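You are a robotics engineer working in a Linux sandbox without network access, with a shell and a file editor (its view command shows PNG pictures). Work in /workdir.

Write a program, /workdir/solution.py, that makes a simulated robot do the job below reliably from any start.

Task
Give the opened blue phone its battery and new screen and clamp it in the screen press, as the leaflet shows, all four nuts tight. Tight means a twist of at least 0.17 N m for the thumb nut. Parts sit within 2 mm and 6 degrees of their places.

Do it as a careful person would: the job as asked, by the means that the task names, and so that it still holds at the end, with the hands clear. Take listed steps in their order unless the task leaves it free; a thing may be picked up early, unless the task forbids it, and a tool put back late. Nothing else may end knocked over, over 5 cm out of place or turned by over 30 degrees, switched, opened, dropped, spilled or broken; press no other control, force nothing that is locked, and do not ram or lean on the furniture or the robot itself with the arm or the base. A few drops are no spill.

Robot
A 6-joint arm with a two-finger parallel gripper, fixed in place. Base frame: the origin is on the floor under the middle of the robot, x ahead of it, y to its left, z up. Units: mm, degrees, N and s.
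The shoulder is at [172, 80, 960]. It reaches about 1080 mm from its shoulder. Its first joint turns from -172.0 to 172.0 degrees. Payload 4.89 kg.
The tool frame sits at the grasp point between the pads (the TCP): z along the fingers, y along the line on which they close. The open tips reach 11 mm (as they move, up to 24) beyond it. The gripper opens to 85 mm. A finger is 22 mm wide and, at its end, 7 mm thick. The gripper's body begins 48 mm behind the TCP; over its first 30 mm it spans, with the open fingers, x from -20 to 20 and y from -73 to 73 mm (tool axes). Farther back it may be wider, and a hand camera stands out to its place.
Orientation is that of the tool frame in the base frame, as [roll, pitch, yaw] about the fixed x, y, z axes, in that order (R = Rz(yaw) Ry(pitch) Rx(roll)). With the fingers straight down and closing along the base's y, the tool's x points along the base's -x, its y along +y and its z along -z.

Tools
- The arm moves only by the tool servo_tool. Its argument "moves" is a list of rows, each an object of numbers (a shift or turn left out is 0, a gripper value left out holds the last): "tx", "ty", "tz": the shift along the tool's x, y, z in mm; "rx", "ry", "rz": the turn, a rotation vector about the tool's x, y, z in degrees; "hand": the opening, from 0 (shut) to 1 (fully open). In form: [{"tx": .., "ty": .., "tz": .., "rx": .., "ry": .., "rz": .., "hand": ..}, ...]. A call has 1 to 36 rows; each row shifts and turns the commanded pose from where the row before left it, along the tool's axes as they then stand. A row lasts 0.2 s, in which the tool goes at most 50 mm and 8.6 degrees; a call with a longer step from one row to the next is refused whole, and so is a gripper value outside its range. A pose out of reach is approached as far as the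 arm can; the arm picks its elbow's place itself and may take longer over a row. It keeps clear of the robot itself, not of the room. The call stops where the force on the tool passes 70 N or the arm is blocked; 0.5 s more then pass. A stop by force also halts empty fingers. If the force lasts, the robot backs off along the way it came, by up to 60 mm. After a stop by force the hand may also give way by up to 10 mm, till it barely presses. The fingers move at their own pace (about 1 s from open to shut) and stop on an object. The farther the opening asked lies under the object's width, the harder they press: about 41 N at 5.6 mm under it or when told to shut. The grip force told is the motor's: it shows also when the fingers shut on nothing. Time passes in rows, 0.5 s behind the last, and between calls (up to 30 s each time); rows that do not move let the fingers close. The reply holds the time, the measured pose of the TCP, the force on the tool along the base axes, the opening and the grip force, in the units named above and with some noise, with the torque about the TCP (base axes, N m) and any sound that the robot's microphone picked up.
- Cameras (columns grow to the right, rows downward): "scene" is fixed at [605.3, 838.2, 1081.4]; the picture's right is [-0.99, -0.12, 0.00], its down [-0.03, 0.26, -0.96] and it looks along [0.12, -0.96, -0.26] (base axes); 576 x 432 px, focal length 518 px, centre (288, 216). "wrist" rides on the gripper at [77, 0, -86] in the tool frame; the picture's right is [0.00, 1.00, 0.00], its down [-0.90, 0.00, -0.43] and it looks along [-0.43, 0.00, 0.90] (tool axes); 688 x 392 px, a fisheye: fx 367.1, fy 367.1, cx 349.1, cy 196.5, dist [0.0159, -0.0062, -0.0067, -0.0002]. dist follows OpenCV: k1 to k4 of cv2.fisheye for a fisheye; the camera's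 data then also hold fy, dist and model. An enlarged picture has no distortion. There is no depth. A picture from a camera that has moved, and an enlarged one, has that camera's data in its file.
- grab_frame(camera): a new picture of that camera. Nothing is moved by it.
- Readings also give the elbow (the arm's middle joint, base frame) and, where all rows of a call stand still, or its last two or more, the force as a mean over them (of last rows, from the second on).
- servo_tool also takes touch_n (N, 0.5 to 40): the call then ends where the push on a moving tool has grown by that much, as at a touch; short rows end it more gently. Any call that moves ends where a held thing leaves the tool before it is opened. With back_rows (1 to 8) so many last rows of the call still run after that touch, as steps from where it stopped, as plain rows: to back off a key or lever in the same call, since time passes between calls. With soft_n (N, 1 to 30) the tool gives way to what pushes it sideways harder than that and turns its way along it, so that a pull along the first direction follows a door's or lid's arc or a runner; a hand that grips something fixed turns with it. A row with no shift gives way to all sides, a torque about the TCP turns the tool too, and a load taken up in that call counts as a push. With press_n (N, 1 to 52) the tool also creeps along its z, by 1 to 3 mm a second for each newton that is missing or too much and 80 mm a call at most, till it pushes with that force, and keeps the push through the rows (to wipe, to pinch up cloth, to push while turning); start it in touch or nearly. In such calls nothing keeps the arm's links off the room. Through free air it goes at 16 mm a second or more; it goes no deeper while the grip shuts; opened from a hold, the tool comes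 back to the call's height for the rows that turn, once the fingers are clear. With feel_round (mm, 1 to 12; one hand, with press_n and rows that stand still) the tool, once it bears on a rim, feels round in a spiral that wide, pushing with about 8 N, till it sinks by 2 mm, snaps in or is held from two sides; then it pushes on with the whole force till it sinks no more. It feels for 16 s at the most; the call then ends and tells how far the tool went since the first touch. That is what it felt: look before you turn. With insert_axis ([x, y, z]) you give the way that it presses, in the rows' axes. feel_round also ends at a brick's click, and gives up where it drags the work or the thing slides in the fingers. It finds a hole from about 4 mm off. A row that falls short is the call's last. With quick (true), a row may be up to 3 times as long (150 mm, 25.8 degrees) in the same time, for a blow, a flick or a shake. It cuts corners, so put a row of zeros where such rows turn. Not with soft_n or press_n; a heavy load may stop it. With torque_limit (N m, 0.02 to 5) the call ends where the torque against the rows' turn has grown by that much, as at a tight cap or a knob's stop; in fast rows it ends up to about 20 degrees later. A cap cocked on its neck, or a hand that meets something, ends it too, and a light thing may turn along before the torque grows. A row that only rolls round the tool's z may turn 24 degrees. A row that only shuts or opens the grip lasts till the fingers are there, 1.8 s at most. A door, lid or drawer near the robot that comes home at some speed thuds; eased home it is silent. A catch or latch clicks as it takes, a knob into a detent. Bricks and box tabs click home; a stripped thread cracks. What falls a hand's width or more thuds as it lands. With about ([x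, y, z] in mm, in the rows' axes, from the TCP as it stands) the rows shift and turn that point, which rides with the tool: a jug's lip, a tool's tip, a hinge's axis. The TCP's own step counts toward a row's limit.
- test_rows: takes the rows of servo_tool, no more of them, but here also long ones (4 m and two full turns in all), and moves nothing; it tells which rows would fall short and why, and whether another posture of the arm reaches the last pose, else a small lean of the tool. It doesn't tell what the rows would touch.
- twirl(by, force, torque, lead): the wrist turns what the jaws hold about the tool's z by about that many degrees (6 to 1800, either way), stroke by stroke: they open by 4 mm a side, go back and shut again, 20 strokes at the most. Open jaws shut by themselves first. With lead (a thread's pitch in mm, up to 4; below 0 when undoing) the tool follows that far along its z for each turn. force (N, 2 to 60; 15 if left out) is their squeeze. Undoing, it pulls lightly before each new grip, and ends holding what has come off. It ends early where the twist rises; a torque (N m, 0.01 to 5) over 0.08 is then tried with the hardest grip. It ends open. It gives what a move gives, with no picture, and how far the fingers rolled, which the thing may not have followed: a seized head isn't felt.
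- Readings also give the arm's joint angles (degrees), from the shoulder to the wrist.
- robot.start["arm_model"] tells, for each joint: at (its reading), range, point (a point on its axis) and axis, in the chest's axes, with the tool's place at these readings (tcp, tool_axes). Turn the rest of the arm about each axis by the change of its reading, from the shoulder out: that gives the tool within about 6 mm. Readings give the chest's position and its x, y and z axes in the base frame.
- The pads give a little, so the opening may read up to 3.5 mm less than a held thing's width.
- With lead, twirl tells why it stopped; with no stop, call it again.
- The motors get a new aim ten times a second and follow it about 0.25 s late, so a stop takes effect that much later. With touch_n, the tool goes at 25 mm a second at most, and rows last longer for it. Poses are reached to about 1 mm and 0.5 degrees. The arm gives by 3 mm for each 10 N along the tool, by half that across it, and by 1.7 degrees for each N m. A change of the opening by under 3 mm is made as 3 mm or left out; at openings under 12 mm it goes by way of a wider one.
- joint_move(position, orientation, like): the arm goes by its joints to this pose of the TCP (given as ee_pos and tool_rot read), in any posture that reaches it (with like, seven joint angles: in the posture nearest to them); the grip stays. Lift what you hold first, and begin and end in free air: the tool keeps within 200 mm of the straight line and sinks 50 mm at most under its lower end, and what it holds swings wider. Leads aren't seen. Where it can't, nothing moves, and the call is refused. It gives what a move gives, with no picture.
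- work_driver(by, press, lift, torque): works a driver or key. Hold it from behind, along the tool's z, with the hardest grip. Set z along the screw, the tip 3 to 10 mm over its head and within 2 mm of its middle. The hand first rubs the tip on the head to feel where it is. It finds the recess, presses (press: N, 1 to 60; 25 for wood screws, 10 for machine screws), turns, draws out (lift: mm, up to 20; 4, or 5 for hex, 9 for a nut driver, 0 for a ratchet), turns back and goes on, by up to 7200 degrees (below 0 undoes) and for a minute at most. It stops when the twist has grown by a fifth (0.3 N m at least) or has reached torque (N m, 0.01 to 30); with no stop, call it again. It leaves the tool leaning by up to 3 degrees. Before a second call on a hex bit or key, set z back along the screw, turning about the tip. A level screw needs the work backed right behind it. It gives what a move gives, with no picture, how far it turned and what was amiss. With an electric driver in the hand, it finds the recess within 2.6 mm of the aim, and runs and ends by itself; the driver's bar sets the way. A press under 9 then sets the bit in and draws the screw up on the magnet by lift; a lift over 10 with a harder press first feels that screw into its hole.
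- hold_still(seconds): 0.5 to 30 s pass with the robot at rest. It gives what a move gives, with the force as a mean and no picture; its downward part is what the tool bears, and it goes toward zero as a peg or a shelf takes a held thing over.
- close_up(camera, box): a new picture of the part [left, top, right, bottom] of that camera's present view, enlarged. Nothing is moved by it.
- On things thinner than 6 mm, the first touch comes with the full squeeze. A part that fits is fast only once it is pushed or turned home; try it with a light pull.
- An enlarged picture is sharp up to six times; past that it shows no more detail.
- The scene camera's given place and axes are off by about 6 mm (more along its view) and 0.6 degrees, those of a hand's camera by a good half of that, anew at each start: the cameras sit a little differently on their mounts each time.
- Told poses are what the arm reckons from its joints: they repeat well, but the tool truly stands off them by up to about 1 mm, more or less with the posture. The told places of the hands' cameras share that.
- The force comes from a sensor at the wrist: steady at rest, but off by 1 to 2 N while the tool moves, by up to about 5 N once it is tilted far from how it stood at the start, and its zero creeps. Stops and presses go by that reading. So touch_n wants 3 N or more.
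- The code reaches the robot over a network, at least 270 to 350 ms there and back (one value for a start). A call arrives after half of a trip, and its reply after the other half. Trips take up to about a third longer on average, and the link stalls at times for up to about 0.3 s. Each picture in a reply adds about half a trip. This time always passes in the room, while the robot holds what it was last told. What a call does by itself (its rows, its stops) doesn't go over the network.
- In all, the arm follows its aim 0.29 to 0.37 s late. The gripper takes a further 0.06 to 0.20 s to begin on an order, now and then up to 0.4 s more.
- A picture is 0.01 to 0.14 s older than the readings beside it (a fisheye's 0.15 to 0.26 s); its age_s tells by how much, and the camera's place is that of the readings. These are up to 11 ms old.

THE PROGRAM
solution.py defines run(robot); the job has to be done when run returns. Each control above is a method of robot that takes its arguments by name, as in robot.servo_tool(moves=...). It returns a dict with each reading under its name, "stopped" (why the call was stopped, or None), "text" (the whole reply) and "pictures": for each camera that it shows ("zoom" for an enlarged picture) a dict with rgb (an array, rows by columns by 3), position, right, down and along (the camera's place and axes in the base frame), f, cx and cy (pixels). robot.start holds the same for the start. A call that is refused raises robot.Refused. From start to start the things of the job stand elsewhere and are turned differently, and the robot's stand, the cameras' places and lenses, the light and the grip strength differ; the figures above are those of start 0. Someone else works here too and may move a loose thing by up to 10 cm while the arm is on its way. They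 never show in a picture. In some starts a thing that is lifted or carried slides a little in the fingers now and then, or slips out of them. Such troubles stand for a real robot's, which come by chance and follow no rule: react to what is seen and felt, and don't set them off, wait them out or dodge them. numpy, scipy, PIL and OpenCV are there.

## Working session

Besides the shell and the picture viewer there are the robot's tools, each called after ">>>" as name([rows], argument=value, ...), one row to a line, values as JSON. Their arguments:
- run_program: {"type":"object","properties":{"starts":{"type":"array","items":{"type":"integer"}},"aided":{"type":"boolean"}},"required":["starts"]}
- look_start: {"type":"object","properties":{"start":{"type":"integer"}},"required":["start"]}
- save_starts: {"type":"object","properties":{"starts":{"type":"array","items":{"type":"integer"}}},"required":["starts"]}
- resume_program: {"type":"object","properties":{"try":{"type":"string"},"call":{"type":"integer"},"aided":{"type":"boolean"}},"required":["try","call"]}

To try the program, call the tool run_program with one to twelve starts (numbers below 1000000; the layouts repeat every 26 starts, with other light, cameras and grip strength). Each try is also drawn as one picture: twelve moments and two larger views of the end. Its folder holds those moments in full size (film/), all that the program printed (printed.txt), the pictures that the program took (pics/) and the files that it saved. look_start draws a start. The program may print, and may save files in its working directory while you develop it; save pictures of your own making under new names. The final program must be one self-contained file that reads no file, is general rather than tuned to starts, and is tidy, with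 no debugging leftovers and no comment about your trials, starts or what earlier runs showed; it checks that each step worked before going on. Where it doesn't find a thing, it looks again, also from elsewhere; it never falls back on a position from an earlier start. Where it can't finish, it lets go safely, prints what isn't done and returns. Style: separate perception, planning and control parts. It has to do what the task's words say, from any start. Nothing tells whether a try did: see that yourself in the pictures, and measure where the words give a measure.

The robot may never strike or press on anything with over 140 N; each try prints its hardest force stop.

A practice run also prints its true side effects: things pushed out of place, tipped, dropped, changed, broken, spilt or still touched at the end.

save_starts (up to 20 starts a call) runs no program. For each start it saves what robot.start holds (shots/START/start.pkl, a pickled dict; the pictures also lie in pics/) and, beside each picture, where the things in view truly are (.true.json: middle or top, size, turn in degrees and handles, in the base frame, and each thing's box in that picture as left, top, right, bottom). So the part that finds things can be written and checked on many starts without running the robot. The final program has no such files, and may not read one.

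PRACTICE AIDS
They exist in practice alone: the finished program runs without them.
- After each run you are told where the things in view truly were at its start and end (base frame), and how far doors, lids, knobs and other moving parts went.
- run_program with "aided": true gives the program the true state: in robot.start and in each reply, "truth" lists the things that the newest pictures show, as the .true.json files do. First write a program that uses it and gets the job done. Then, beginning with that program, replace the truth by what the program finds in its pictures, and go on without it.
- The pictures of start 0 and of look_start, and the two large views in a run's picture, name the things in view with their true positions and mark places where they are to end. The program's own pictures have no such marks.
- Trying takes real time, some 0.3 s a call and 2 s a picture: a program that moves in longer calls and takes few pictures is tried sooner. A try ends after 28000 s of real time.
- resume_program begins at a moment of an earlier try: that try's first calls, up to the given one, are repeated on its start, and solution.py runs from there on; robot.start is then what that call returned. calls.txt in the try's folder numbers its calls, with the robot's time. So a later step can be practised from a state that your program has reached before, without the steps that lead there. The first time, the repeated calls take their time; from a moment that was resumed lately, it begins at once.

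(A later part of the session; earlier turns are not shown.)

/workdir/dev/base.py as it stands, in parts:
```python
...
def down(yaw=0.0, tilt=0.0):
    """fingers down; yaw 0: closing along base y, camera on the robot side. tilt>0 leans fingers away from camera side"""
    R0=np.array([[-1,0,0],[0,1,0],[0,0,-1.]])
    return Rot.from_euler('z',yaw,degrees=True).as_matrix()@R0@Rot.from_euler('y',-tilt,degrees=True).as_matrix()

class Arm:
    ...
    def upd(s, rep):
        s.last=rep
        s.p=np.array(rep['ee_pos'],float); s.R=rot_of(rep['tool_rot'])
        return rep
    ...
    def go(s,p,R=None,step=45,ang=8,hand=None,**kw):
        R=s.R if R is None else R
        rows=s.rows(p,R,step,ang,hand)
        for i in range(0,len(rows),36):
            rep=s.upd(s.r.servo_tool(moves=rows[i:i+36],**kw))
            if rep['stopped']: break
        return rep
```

View /workdir/runs/004_start0/film.png

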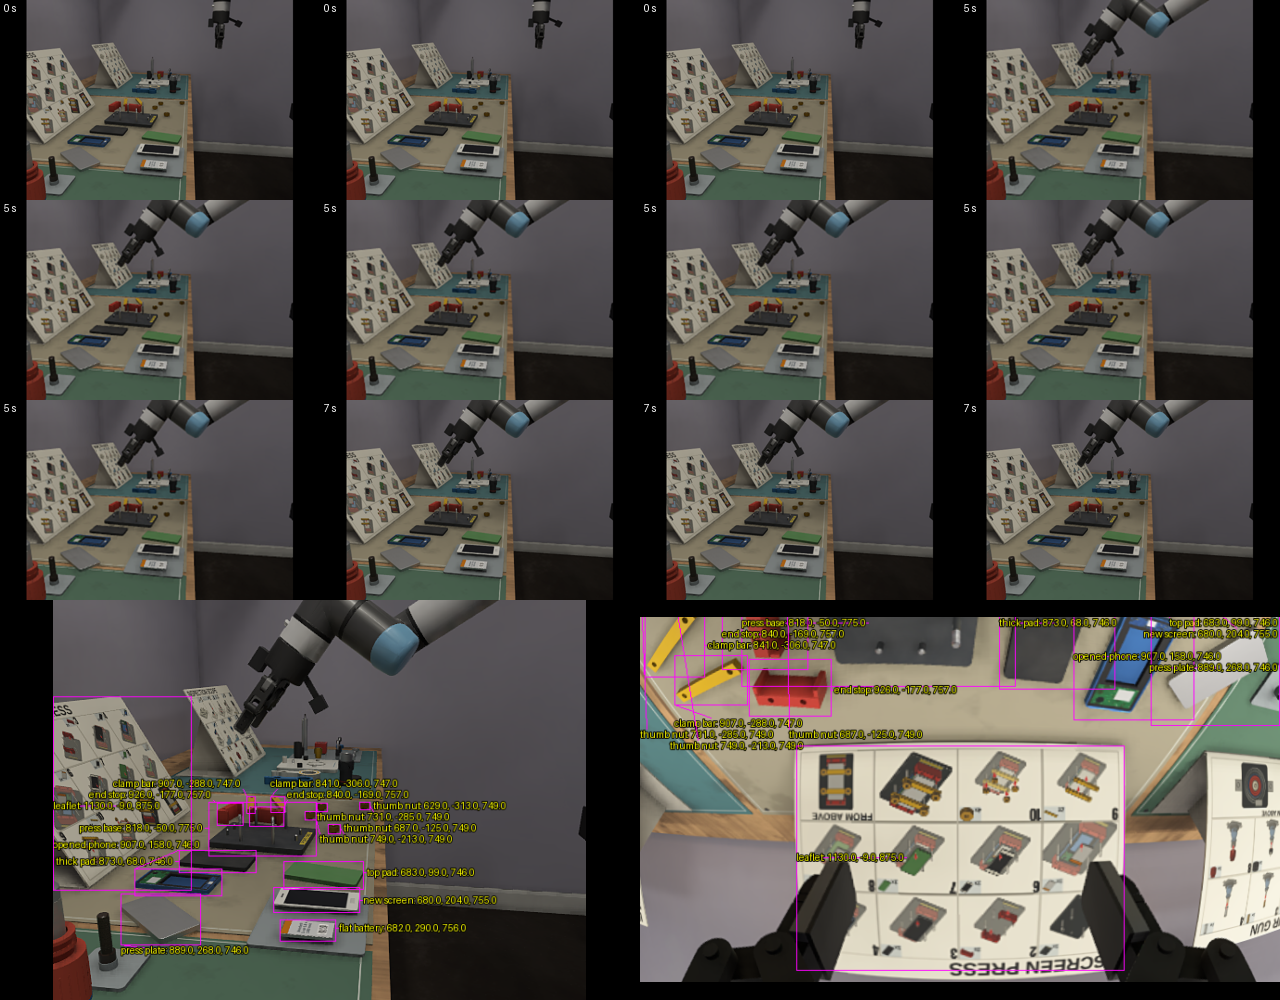

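```bash
cd /workdir; cat dev/base.py > solution.py; cat >> solution.py <<'E'

def proj(pic,P):
    d=np.array(P,float)-pic['position']
    x,y,z=d@pic['right'],d@pic['down'],d@pic['along']
    if 'dist' in pic:
        r=math.hypot(x,y); th=math.atan2(r,z); k=pic['dist']
        td=th*(1+k[0]*th**2+k[1]*th**4+k[2]*th**6+k[3]*th**8)
        return np.array([pic['cx']+pic['f']*td*x/r,pic['cy']+pic['f']*td*y/r])
    return np.array([pic['cx']+pic['f']*x/z,pic['cy']+pic['f']*y/z])

def run(robot):
    a=Arm(robot)
    rep=a.go([700,-20,1020],down(0,45))
    rep=a.go([900,-9,1030],down(0,45))
    print(rep['text'])
    rep=robot.grab_frame(camera='wrist')
    print(rep['truth'])
    pic=rep['pictures']['wrist']
    for i,(x,z) in enumerate([(1172,945),(1125,865),(1078,785)]):
        for j,y in enumerate([135,40,-58,-153]):
            u,v=proj(pic,[x,y,z]); h=57
            rep=robot.close_up(camera='wrist',box=[int(u-h),int(max(0,v-h)),int(u+h),int(v+h)]); print(u,v,rep['text'])
            cv2.imwrite(f'panel_{i}{j}.png',rep['pictures']['zoom']['rgb'][::-1,::-1,::-1])
E
```

```text
(no output)
```

>>> run_program(starts=[0], aided=true)

```text
start 0: the program ran to its end; ended at 12 s after 15 calls; force stops 0; side effects: none; picture: runs/005_start0/film.png
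truly, at the start (base frame, mm): press base middle [818.0, -50.0, 775.0], turned -95.0 degrees; end stop middle [840.0, -169.0, 757.0], turned 169.0 degrees; end stop middle [926.0, -177.0, 757.0], turned -101.0 degrees; thick pad middle [873.0, 68.0, 746.0], turned 86.0 degrees; top pad middle [683.0, 99.0, 746.0], turned -101.0 degrees; opened phone middle [907.0, 158.0, 746.0], turned -94.0 degrees; flat battery middle [682.0, 290.0, 756.0], turned -91.0 degrees; new screen middle [680.0, 204.0, 755.0], turned -91.0 degrees; press plate middle [889.0, 268.0, 746.0], turned -129.0 degrees; clamp bar middle [841.0, -306.0, 747.0], turned -65.0 degrees; clamp bar middle [907.0, -288.0, 747.0], turned 103.0 degrees; thumb nut middle [629.0, -313.0, 749.0], turned 128.0 degrees; thumb nut middle [731.0, -285.0, 749.0], turned 32.0 degrees; thumb nut middle [687.0, -125.0, 749.0], turned 155.0 degrees; thumb nut middle [749.0, -213.0, 749.0], turned -145.0 degrees; zoom lens middle [690.0, -554.0, 789.0], turned -90.0 degrees
truly, at the end (base frame, mm): press base middle [818.0, -50.0, 775.0], turned -95.0 degrees; end stop middle [840.0, -169.0, 757.0], turned 169.0 degrees; end stop middle [926.0, -177.0, 757.0], turned -101.0 degrees; thick pad middle [873.0, 68.0, 746.0], turned 86.0 degrees; top pad middle [683.0, 99.0, 746.0], turned -101.0 degrees; opened phone middle [907.0, 158.0, 746.0], turned -94.0 degrees; flat battery middle [682.0, 290.0, 756.0], turned -91.0 degrees; new screen middle [680.0, 204.0, 755.0], turned -91.0 degrees; press plate middle [889.0, 268.0, 746.0], turned -129.0 degrees; clamp bar middle [841.0, -306.0, 747.0], turned -65.0 degrees; clamp bar middle [907.0, -288.0, 747.0], turned 103.0 degrees; thumb nut middle [629.0, -313.0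, 749.0], turned 128.0 degrees; thumb nut middle [731.0, -285.0, 749.0], turned 32.0 degrees; thumb nut middle [687.0, -125.0, 749.0], turned 155.0 degrees; thumb nut middle [749.0, -213.0, 749.0], turned -145.0 degrees; leaflet middle [1130.0, -9.0, 875.0], turned -90.0 degrees
746.0], 'size': [58.0, 122.0, 8.0], 'yaw': -94.0, 'tilt': 0, 'foot_top_z': [742.0, 750.0]}, {'name': 'flat battery', 'centre': [682.0, 290.0, 756.0], 'size': [36.0, 66.0, 4.0], 'yaw': -91.0, 'tilt': 0, 'foot_top_z': [754.0, 758.0]}, {'name': 'new screen', 'centre': [680.0, 204.0, 755.0], 'size': [54.0, 118.0, 3.0], 'yaw': -91.0, 'tilt': 0, 'foot_top_z': [754.0, 757.0]}, {'name': 'press plate', 'centre': [889.0, 268.0, 746.0], 'size': [58.0, 122.0, 8.0], 'yaw': -129.0, 'tilt': 0, 'foot_top_z': [742.0, 750.0]}, {'name': 'clamp bar', 'centre': [841.0, -306.0, 747.0], 'size': [112.0, 16.0, 10.0], 'yaw': -65.0, 'tilt': 0, 'foot_top_z': [742.0, 752.0]}, {'name': 'clamp bar', 'centre': [907.0, -288.0, 747.0], 'size': [112.0, 16.0, 10.0], 'yaw': 103.0, 'tilt': 0, 'foot_top_z': [742.0, 752.0]}, {'name': 'thumb nut', 'centre': [629.0, -313.0, 749.0], 'size': [24.0, 24.0, 14.0], 'yaw': 128.0, 'tilt': 0, 'foot_top_z': [742.0, 756.0]}, {'name': 'thumb nut', 'centre': [731.0, -285.0, 749.0], 'size': [24.0, 24.0, 14.0], 'yaw': 32.0, 'tilt': 0, 'foot_top_z': [742.0, 756.0]}, {'name': 'thumb nut', 'centre': [687.0, -125.0, 749.0], 'size': [24.0, 24.0, 14.0], 'yaw': 155.0, 'tilt': 0, 'foot_top_z': [742.0, 756.0]}, {'name': 'thumb nut', 'centre': [749.0, -213.0, 749.0], 'size': [24.0, 24.0, 14.0], 'yaw': -145.0, 'tilt': 0, 'foot_top_z': [742.0, 756.0]}, {'name': 'leaflet', 'centre': [1130.0, -9.0, 875.0], 'size': [420.0, 193.0, 265.0], 'yaw': -90.0, 'tilt': 0, 'foot_top_z': [742.0, 1007.0]}]
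479.24710165981537 233.02554961869637 5.10 times; it has an f, cx and cy of its own
396.49206259064937 234.54585367803693 5.76 times; it has an f, cx and cy of its own
306.32865977889156 234.78013855414696 5.78 times; it has an f, cx and cy of its own
223.34970480002727 233.68713761020553 5.13 times; it has an f, cx and cy of its own
484.38880569521723 150.30094293112987 4.99 times; it has an f, cx and cy of its own
398.3360568216207 148.73792026101546 5.72 times; it has an f, cx and cy of its own
304.14284449013314 148.9608648222798 5.74 times; it has an f, cx and cy of its own
217.85439457931002 150.9367269020734 5.02 times; it has an f, cx and cy of its own
485.23001481343437 64.99254170668226 4.46 times; it has an f, cx and cy of its own
398.4597756037252 60.132987597421106 4.96 times; it has an f, cx and cy of its own
303.50270527924573 60.335149322415674 4.97 times; it has an f, cx and cy of its own
216.51634067827197 65.57791872317244 4.51 times; it has an f, cx and cy of its own
```

```bash
cd /workdir; ls runs/005_start0; python3 -c "
import cv2,numpy as np
for i in range(3):
    ims=[cv2.imread(f'runs/005_start0/panel_{i}{j}.png') for j in range(4)]
    ims=[cv2.resize(m,(688,688)) for m in ims]
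    cv2.imwrite(f'/tmp/row{i}.png',np.vstack([np.hstack(ims[:2]),np.hstack(ims[2:])]))
"
```

```text
calls.txt
film
film.png
panel_00.png
panel_01.png
panel_02.png
panel_03.png
panel_10.png
panel_11.png
panel_12.png
panel_13.png
panel_20.png
panel_21.png
panel_22.png
panel_23.png
pics
printed.txt
solution.py
```

View /tmp/row0.png

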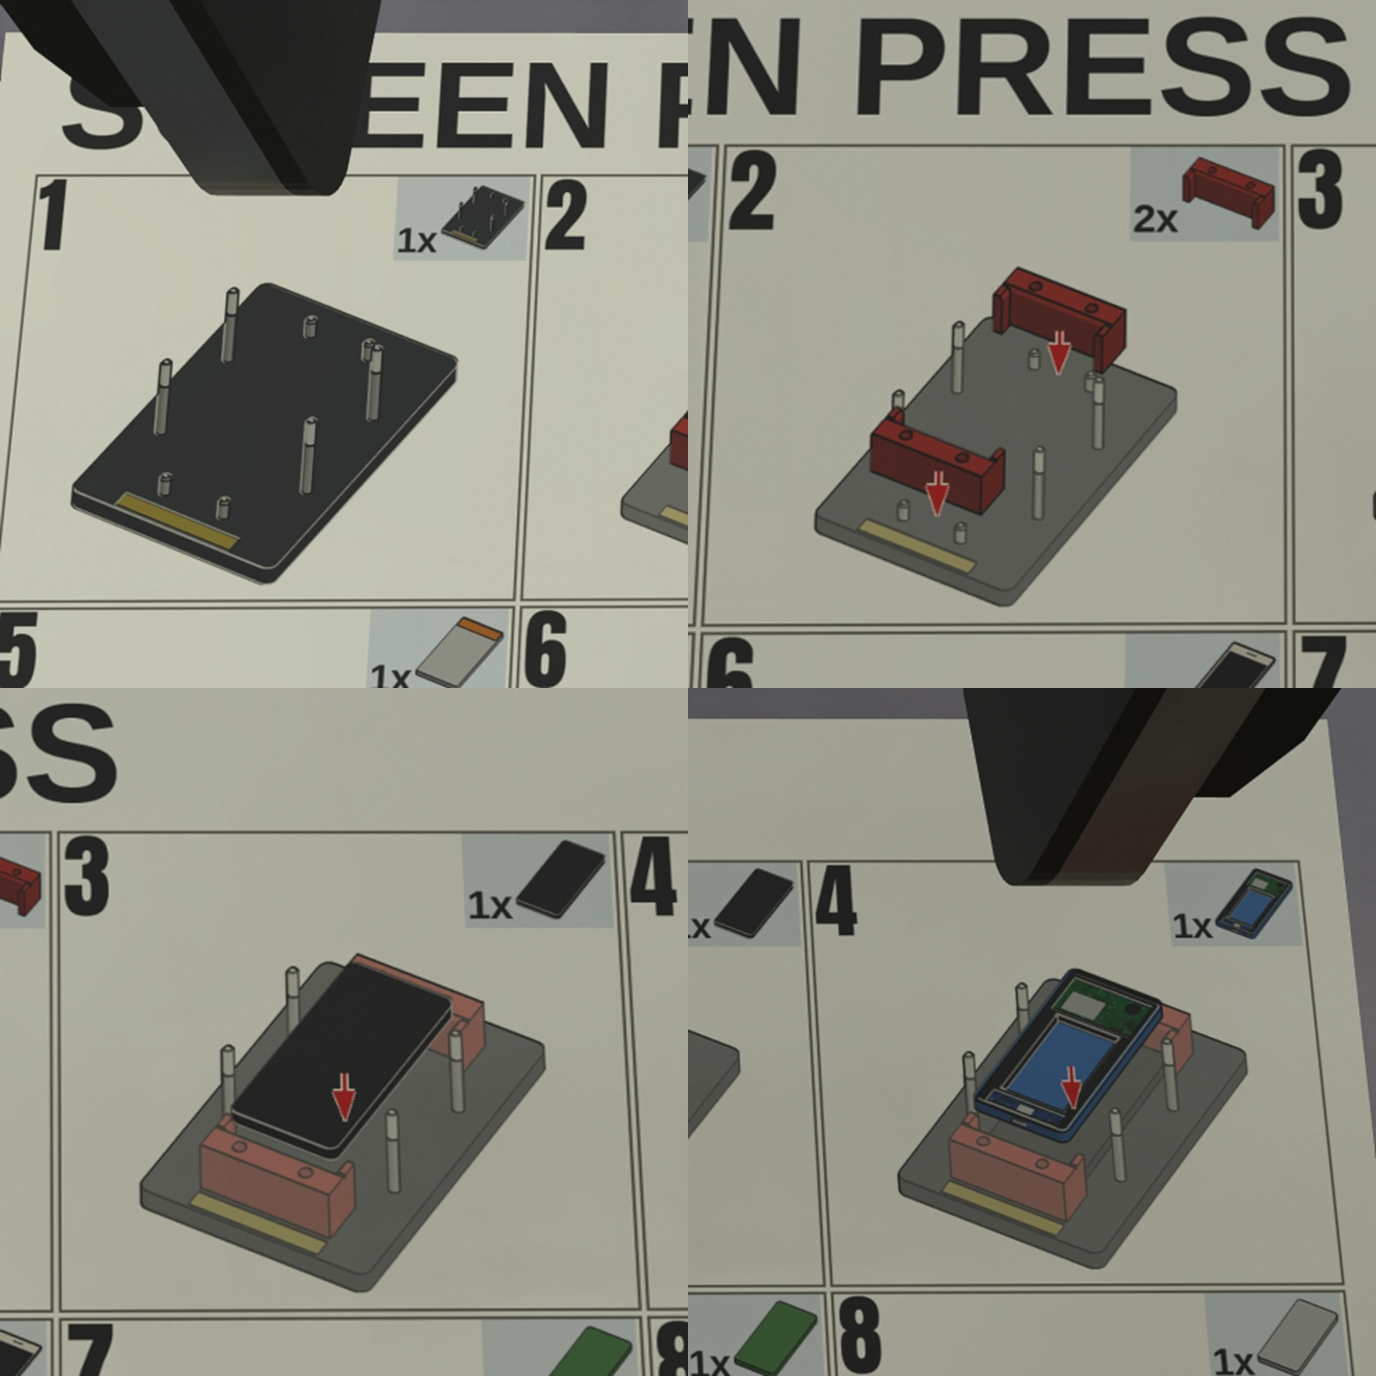

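View /tmp/row1.png

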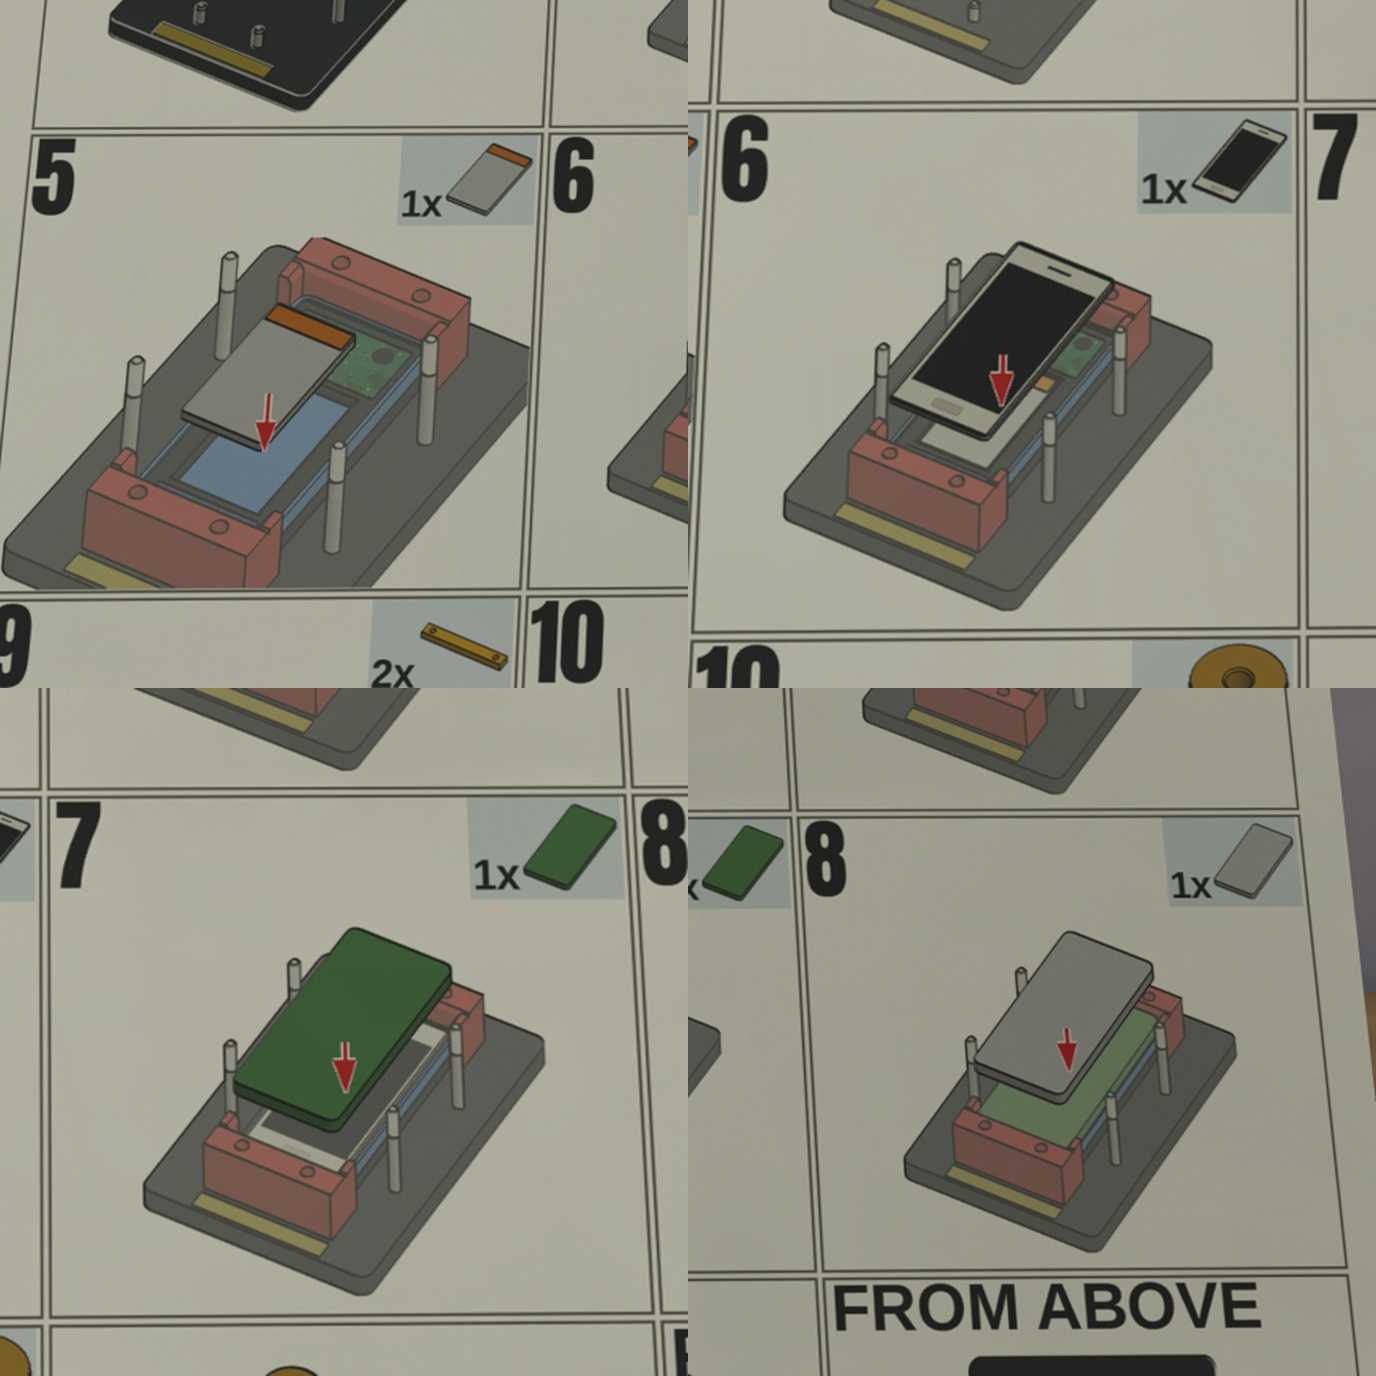

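View /tmp/row2.png

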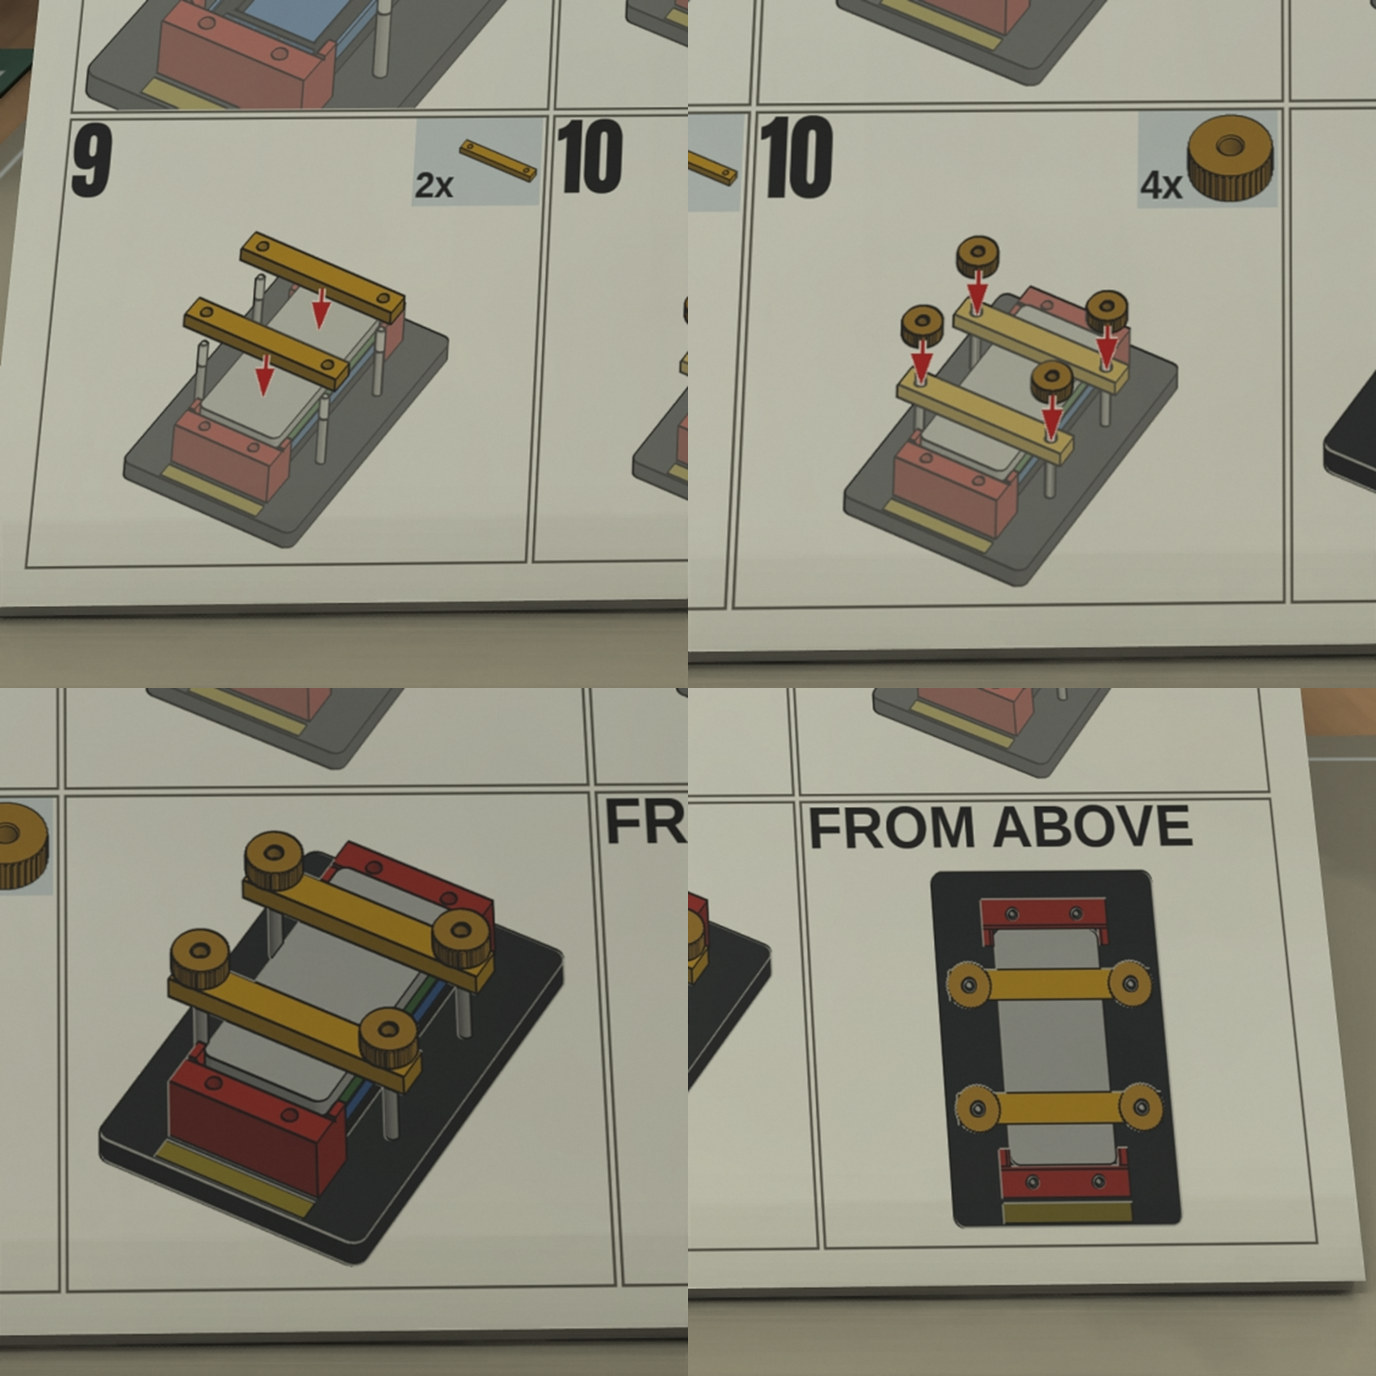

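```bash
cd /workdir; cat >> dev/base.py <<'E'

def proj(pic,P):
    d=np.asarray(P,float)-pic['position']
    x,y,z=d@pic['right'],d@pic['down'],d@pic['along']
    if 'dist' in pic:
        r=np.hypot(x,y)+1e-9; th=np.arctan2(r,z); k=pic['dist']
        td=th*(1+k[0]*th**2+k[1]*th**4+k[2]*th**6+k[3]*th**8)
        return np.stack([pic['cx']+pic['f']*td*x/r,pic['cy']+pic['f']*td*y/r],-1)
    return np.stack([pic['cx']+pic['f']*x/z,pic['cy']+pic['f']*y/z],-1)

def wristcam(a):
    c=dict(f=367.1,cx=349.1,cy=196.5,dist=[0.0159,-0.0062,-0.0067,-0.0002])
    c['position']=a.p+a.R@[77,0,-86]; c['right']=a.R@[0,1,0]; c['down']=a.R@[-.9029,0,-.43]; c['along']=a.R@[-.43,0,.9029]
    return c
def zoom(a,P,rad):
    c=wristcam(a)
    pts=np.array(P)+np.array([[rad,0,0],[-rad,0,0],[0,rad,0],[0,-rad,0]])
    uv=proj(c,pts); lo=uv.min(0); hi=uv.max(0)
    box=[int(max(0,lo[0])),int(max(0,lo[1])),int(min(688,hi[0])),int(min(392,hi[1]))]
    rep=a.r.close_up(camera='wrist',box=box)
    return rep['pictures']['zoom']
E
cat dev/base.py > solution.py; cat >> solution.py <<'E'

def run(robot):
    a=Arm(robot)
    T=robot.start['truth']
    out={}
    def th(n,i=0): return [t for t in T if t['name']==n][i]
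    a.go([700,-20,1000],down(0,0))
    for n,rad,h in [('press base',110,260),('end stop',45,200),('opened phone',70,200),('new screen',70,200),('flat battery',45,200),('clamp bar',65,200),('thumb nut',25,200)]:
        t=th(n); P=np.array(t['centre'])
        for k,(tilt,off) in enumerate([(-25.5,0),(15,1)]):
            R=down(0,tilt)
            al=R@[-.43,0,.9029]
            cam=P-al*h
            a.go(cam-R@[77,0,-86],R)
            robot.hold_still(seconds=0.5)
            out[n,k]=(zoom(a,P,rad),t)
            if k==0: out[n,'w']=(robot.grab_frame(camera='wrist')['pictures']['wrist'],t)
            a.go(a.p+[0,0,60])
    pickle.dump(out,open('views.pkl','wb'))
    for (n,k),(p,t) in out.items(): cv2.imwrite(f"v_{n.replace(' ','_')}_{k}.png",p['rgb'][:,:,::-1])
E
```

```text
(no output)
```

>>> run_program(starts=[0], aided=true)

```text
start 0: the program ran to its end; ended at 86 s after 64 calls; force stops 0; side effects: none; picture: runs/006_start0/film.png
truly, at the start (base frame, mm): press base middle [818.0, -50.0, 775.0], turned -95.0 degrees; end stop middle [840.0, -169.0, 757.0], turned 169.0 degrees; end stop middle [926.0, -177.0, 757.0], turned -101.0 degrees; thick pad middle [873.0, 68.0, 746.0], turned 86.0 degrees; top pad middle [683.0, 99.0, 746.0], turned -101.0 degrees; opened phone middle [907.0, 158.0, 746.0], turned -94.0 degrees; flat battery middle [682.0, 290.0, 756.0], turned -91.0 degrees; new screen middle [680.0, 204.0, 755.0], turned -91.0 degrees; press plate middle [889.0, 268.0, 746.0], turned -129.0 degrees; clamp bar middle [841.0, -306.0, 747.0], turned -65.0 degrees; clamp bar middle [907.0, -288.0, 747.0], turned 103.0 degrees; thumb nut middle [629.0, -313.0, 749.0], turned 128.0 degrees; thumb nut middle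 [731.0, -285.0, 749.0], turned 32.0 degrees; thumb nut middle [687.0, -125.0, 749.0], turned 155.0 degrees; thumb nut middle [749.0, -213.0, 749.0], turned -145.0 degrees; zoom lens middle [690.0, -554.0, 789.0], turned -90.0 degrees
truly, at the end (base frame, mm): press base middle [818.0, -50.0, 775.0], turned -95.0 degrees; end stop middle [840.0, -169.0, 757.0], turned 169.0 degrees; end stop middle [926.0, -177.0, 757.0], turned -101.0 degrees; thick pad middle [873.0, 68.0, 746.0], turned 86.0 degrees; top pad middle [683.0, 99.0, 746.0], turned -101.0 degrees; opened phone middle [907.0, 158.0, 746.0], turned -94.0 degrees; flat battery middle [682.0, 290.0, 756.0], turned -91.0 degrees; new screen middle [680.0, 204.0, 755.0], turned -91.0 degrees; press plate middle [889.0, 268.0, 746.0], turned -129.0 degrees; clamp bar middle [841.0, -306.0, 747.0], turned -65.0 degrees; clamp bar middle [907.0, -288.0, 747.0], turned 103.0 degrees; thumb nut middle [629.0, -313.0, 749.0], turned 128.0 degrees; thumb nut middle [731.0, -285.0, 749.0], turned 32.0 degrees; thumb nut middle [687.0, -125.0, 749.0], turned 155.0 degrees; thumb nut middle [749.0, -213.0, 749.0], turned -145.0 degrees; zoom lens middle [690.0, -554.0, 789.0], turned -90.0 degrees
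```

```bash
cd /workdir/runs/006_start0; cat > /workdir/dev/tile.py <<'E'
import sys,cv2,numpy as np
def tile(ims,cols,out=None,size=None):
    if size: ims=[cv2.resize(m,(int(m.shape[1]*size/max(m.shape[:2])),int(m.shape[0]*size/max(m.shape[:2]))),interpolation=cv2.INTER_AREA) for m in ims]
    ims=[m if m.ndim==3 else cv2.cvtColor(m,cv2.COLOR_GRAY2BGR) for m in ims]
    H=max(m.shape[0] for m in ims); W=max(m.shape[1] for m in ims)
    rows=(len(ims)+cols-1)//cols
    o=np.zeros((rows*H,cols*W,3),np.uint8)
    for i,m in enumerate(ims): o[i//cols*H:i//cols*H+m.shape[0],i%cols*W:i%cols*W+m.shape[1]]=m
    if out: cv2.imwrite(out,o)
    return o
if __name__=='__main__':
    tile([cv2.imread(f) for f in sys.argv[4:]],int(sys.argv[2]),sys.argv[1],int(sys.argv[3]) or None)
E
python3 ../../dev/tile.py /tmp/a.png 2 0 v_press_base_0.png v_press_base_1.png v_end_stop_0.png v_end_stop_1.png
python3 ../../dev/tile.py /tmp/b.png 2 0 v_opened_phone_0.png v_opened_phone_1.png v_new_screen_0.png v_new_screen_1.png
python3 ../../dev/tile.py /tmp/c.png 3 500 v_flat_battery_0.png v_clamp_bar_0.png v_thumb_nut_0.png v_flat_battery_1.png v_clamp_bar_1.png v_thumb_nut_1.png
```

```text
(no output)
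```

View /tmp/a.png

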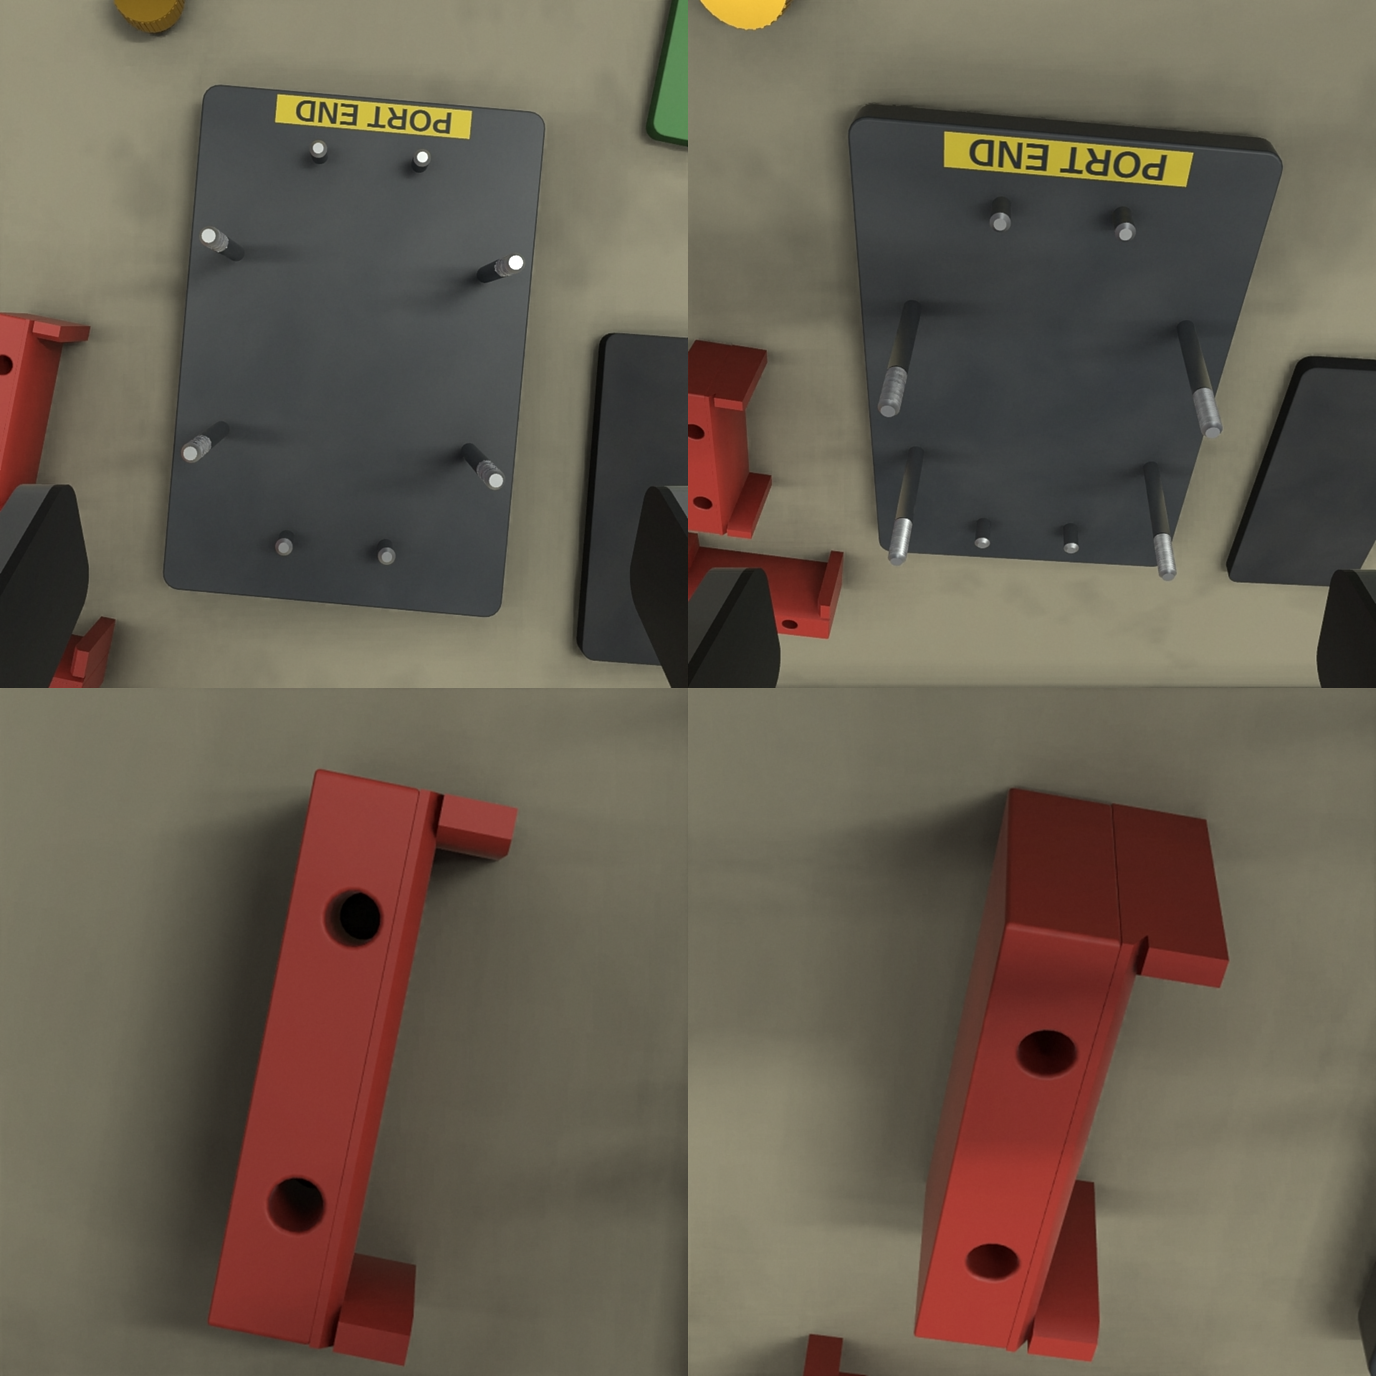

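View /tmp/b.png

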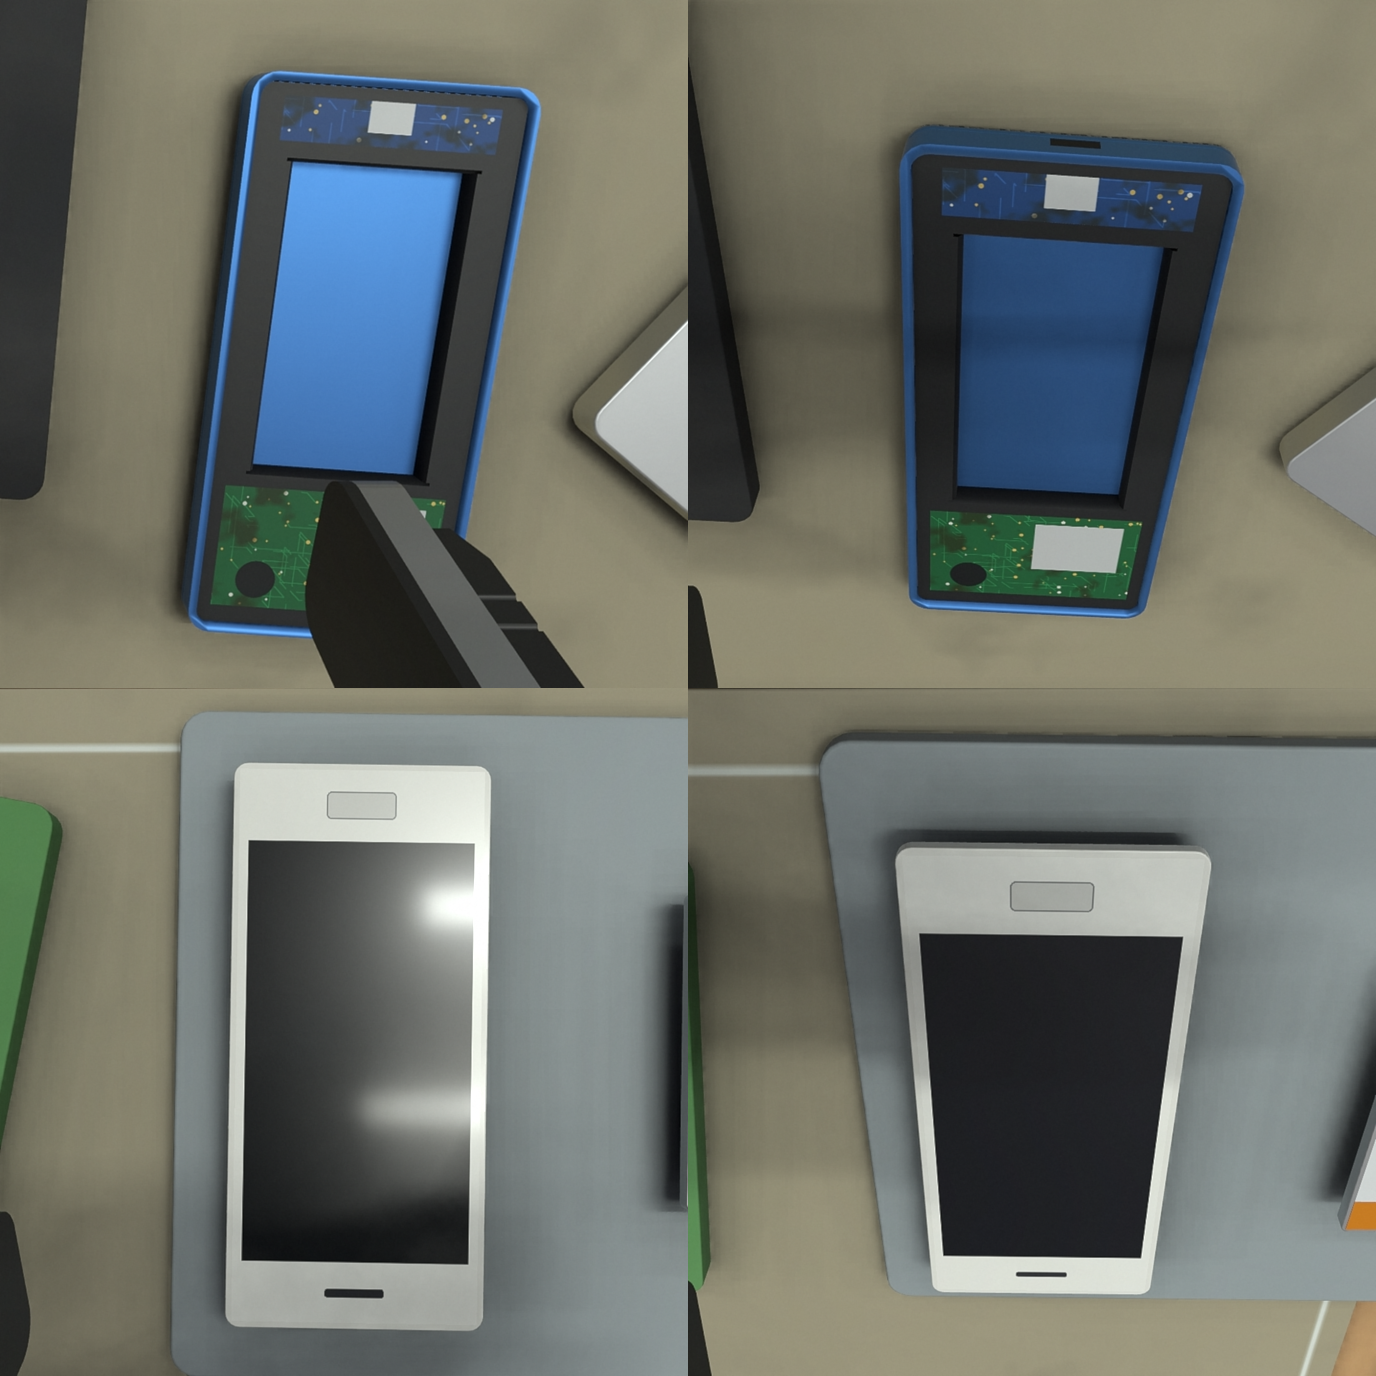

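View /tmp/c.png

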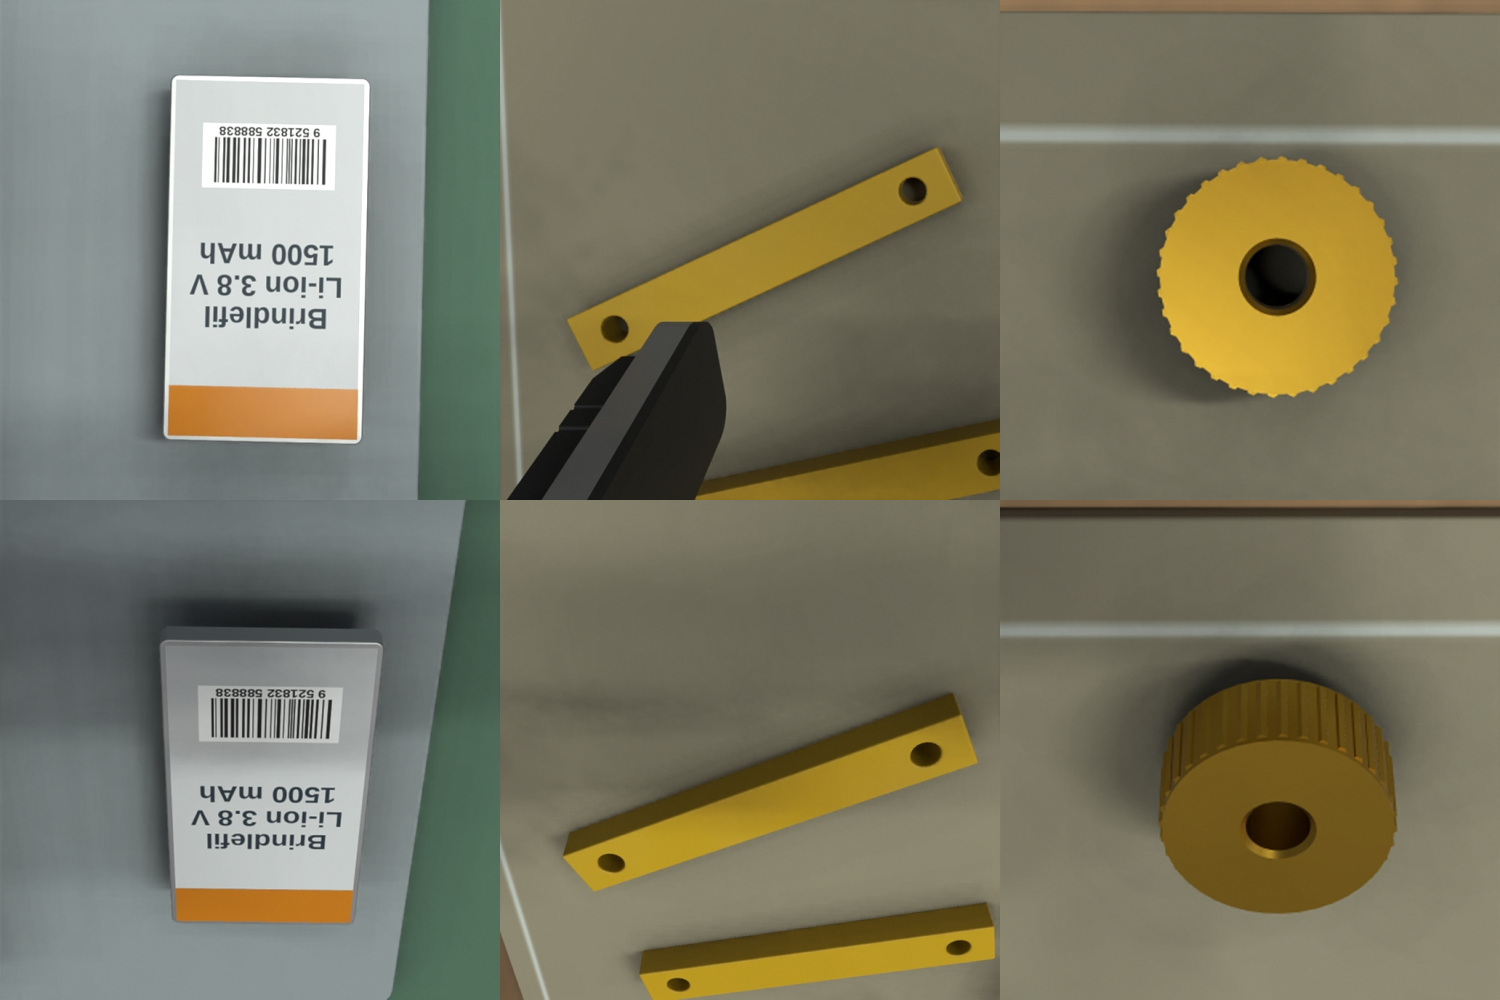

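```bash
cd /workdir; cat dev/base.py > solution.py; cat >> solution.py <<'E'

def run(robot):
    a=Arm(robot)
    a.go([700,-20,1000],down(0,0))
    P=np.array([907,158,746.]); R=down(0,-25.5); cam=P-R@[-.43,0,.9029]*200
    print('target',cam-R@[77,0,-86])
    print(a.go(cam-R@[77,0,-86],R)['text'])
    print(a.upd(robot.hold_still(seconds=0.5))['text'])
    a.go([780,160,860],down(0,0))
    a.go([780,160,860],down(0,0))
    # free mat: fingertip reach versus opening
    a.go([680,-20,860],down(90,0))
    for w in [85,70,58,46,36,24,16,0]:
        a.go([660,-20,790],down(90,0),hand=w/85)
        a.upd(robot.servo_tool(moves=[dict(hand=w/85)]))
        rep=a.upd(robot.hold_still(seconds=0.5)); f0=rep['contact_force'][2]
        rep=a.go([660,-20,748],step=2,touch_n=4)
        r2=a.upd(robot.hold_still(seconds=1))
        print(w,rep['stopped'],rep['ee_pos'],rep['contact_force'],r2['ee_pos'],r2['contact_force'],f0,r2['grip_width'],r2['clock'])
        if w==58:
            print(rep['text'])
            for k in range(3):
                r2=a.upd(robot.servo_tool(moves=[dict(tz=1),{},{},{}])); print('  ',r2['ee_pos'],r2['contact_force'])
        a.go([660,-20,790])
        p=robot.grab_frame(camera='wrist')
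E
```

```text
(no output)
```

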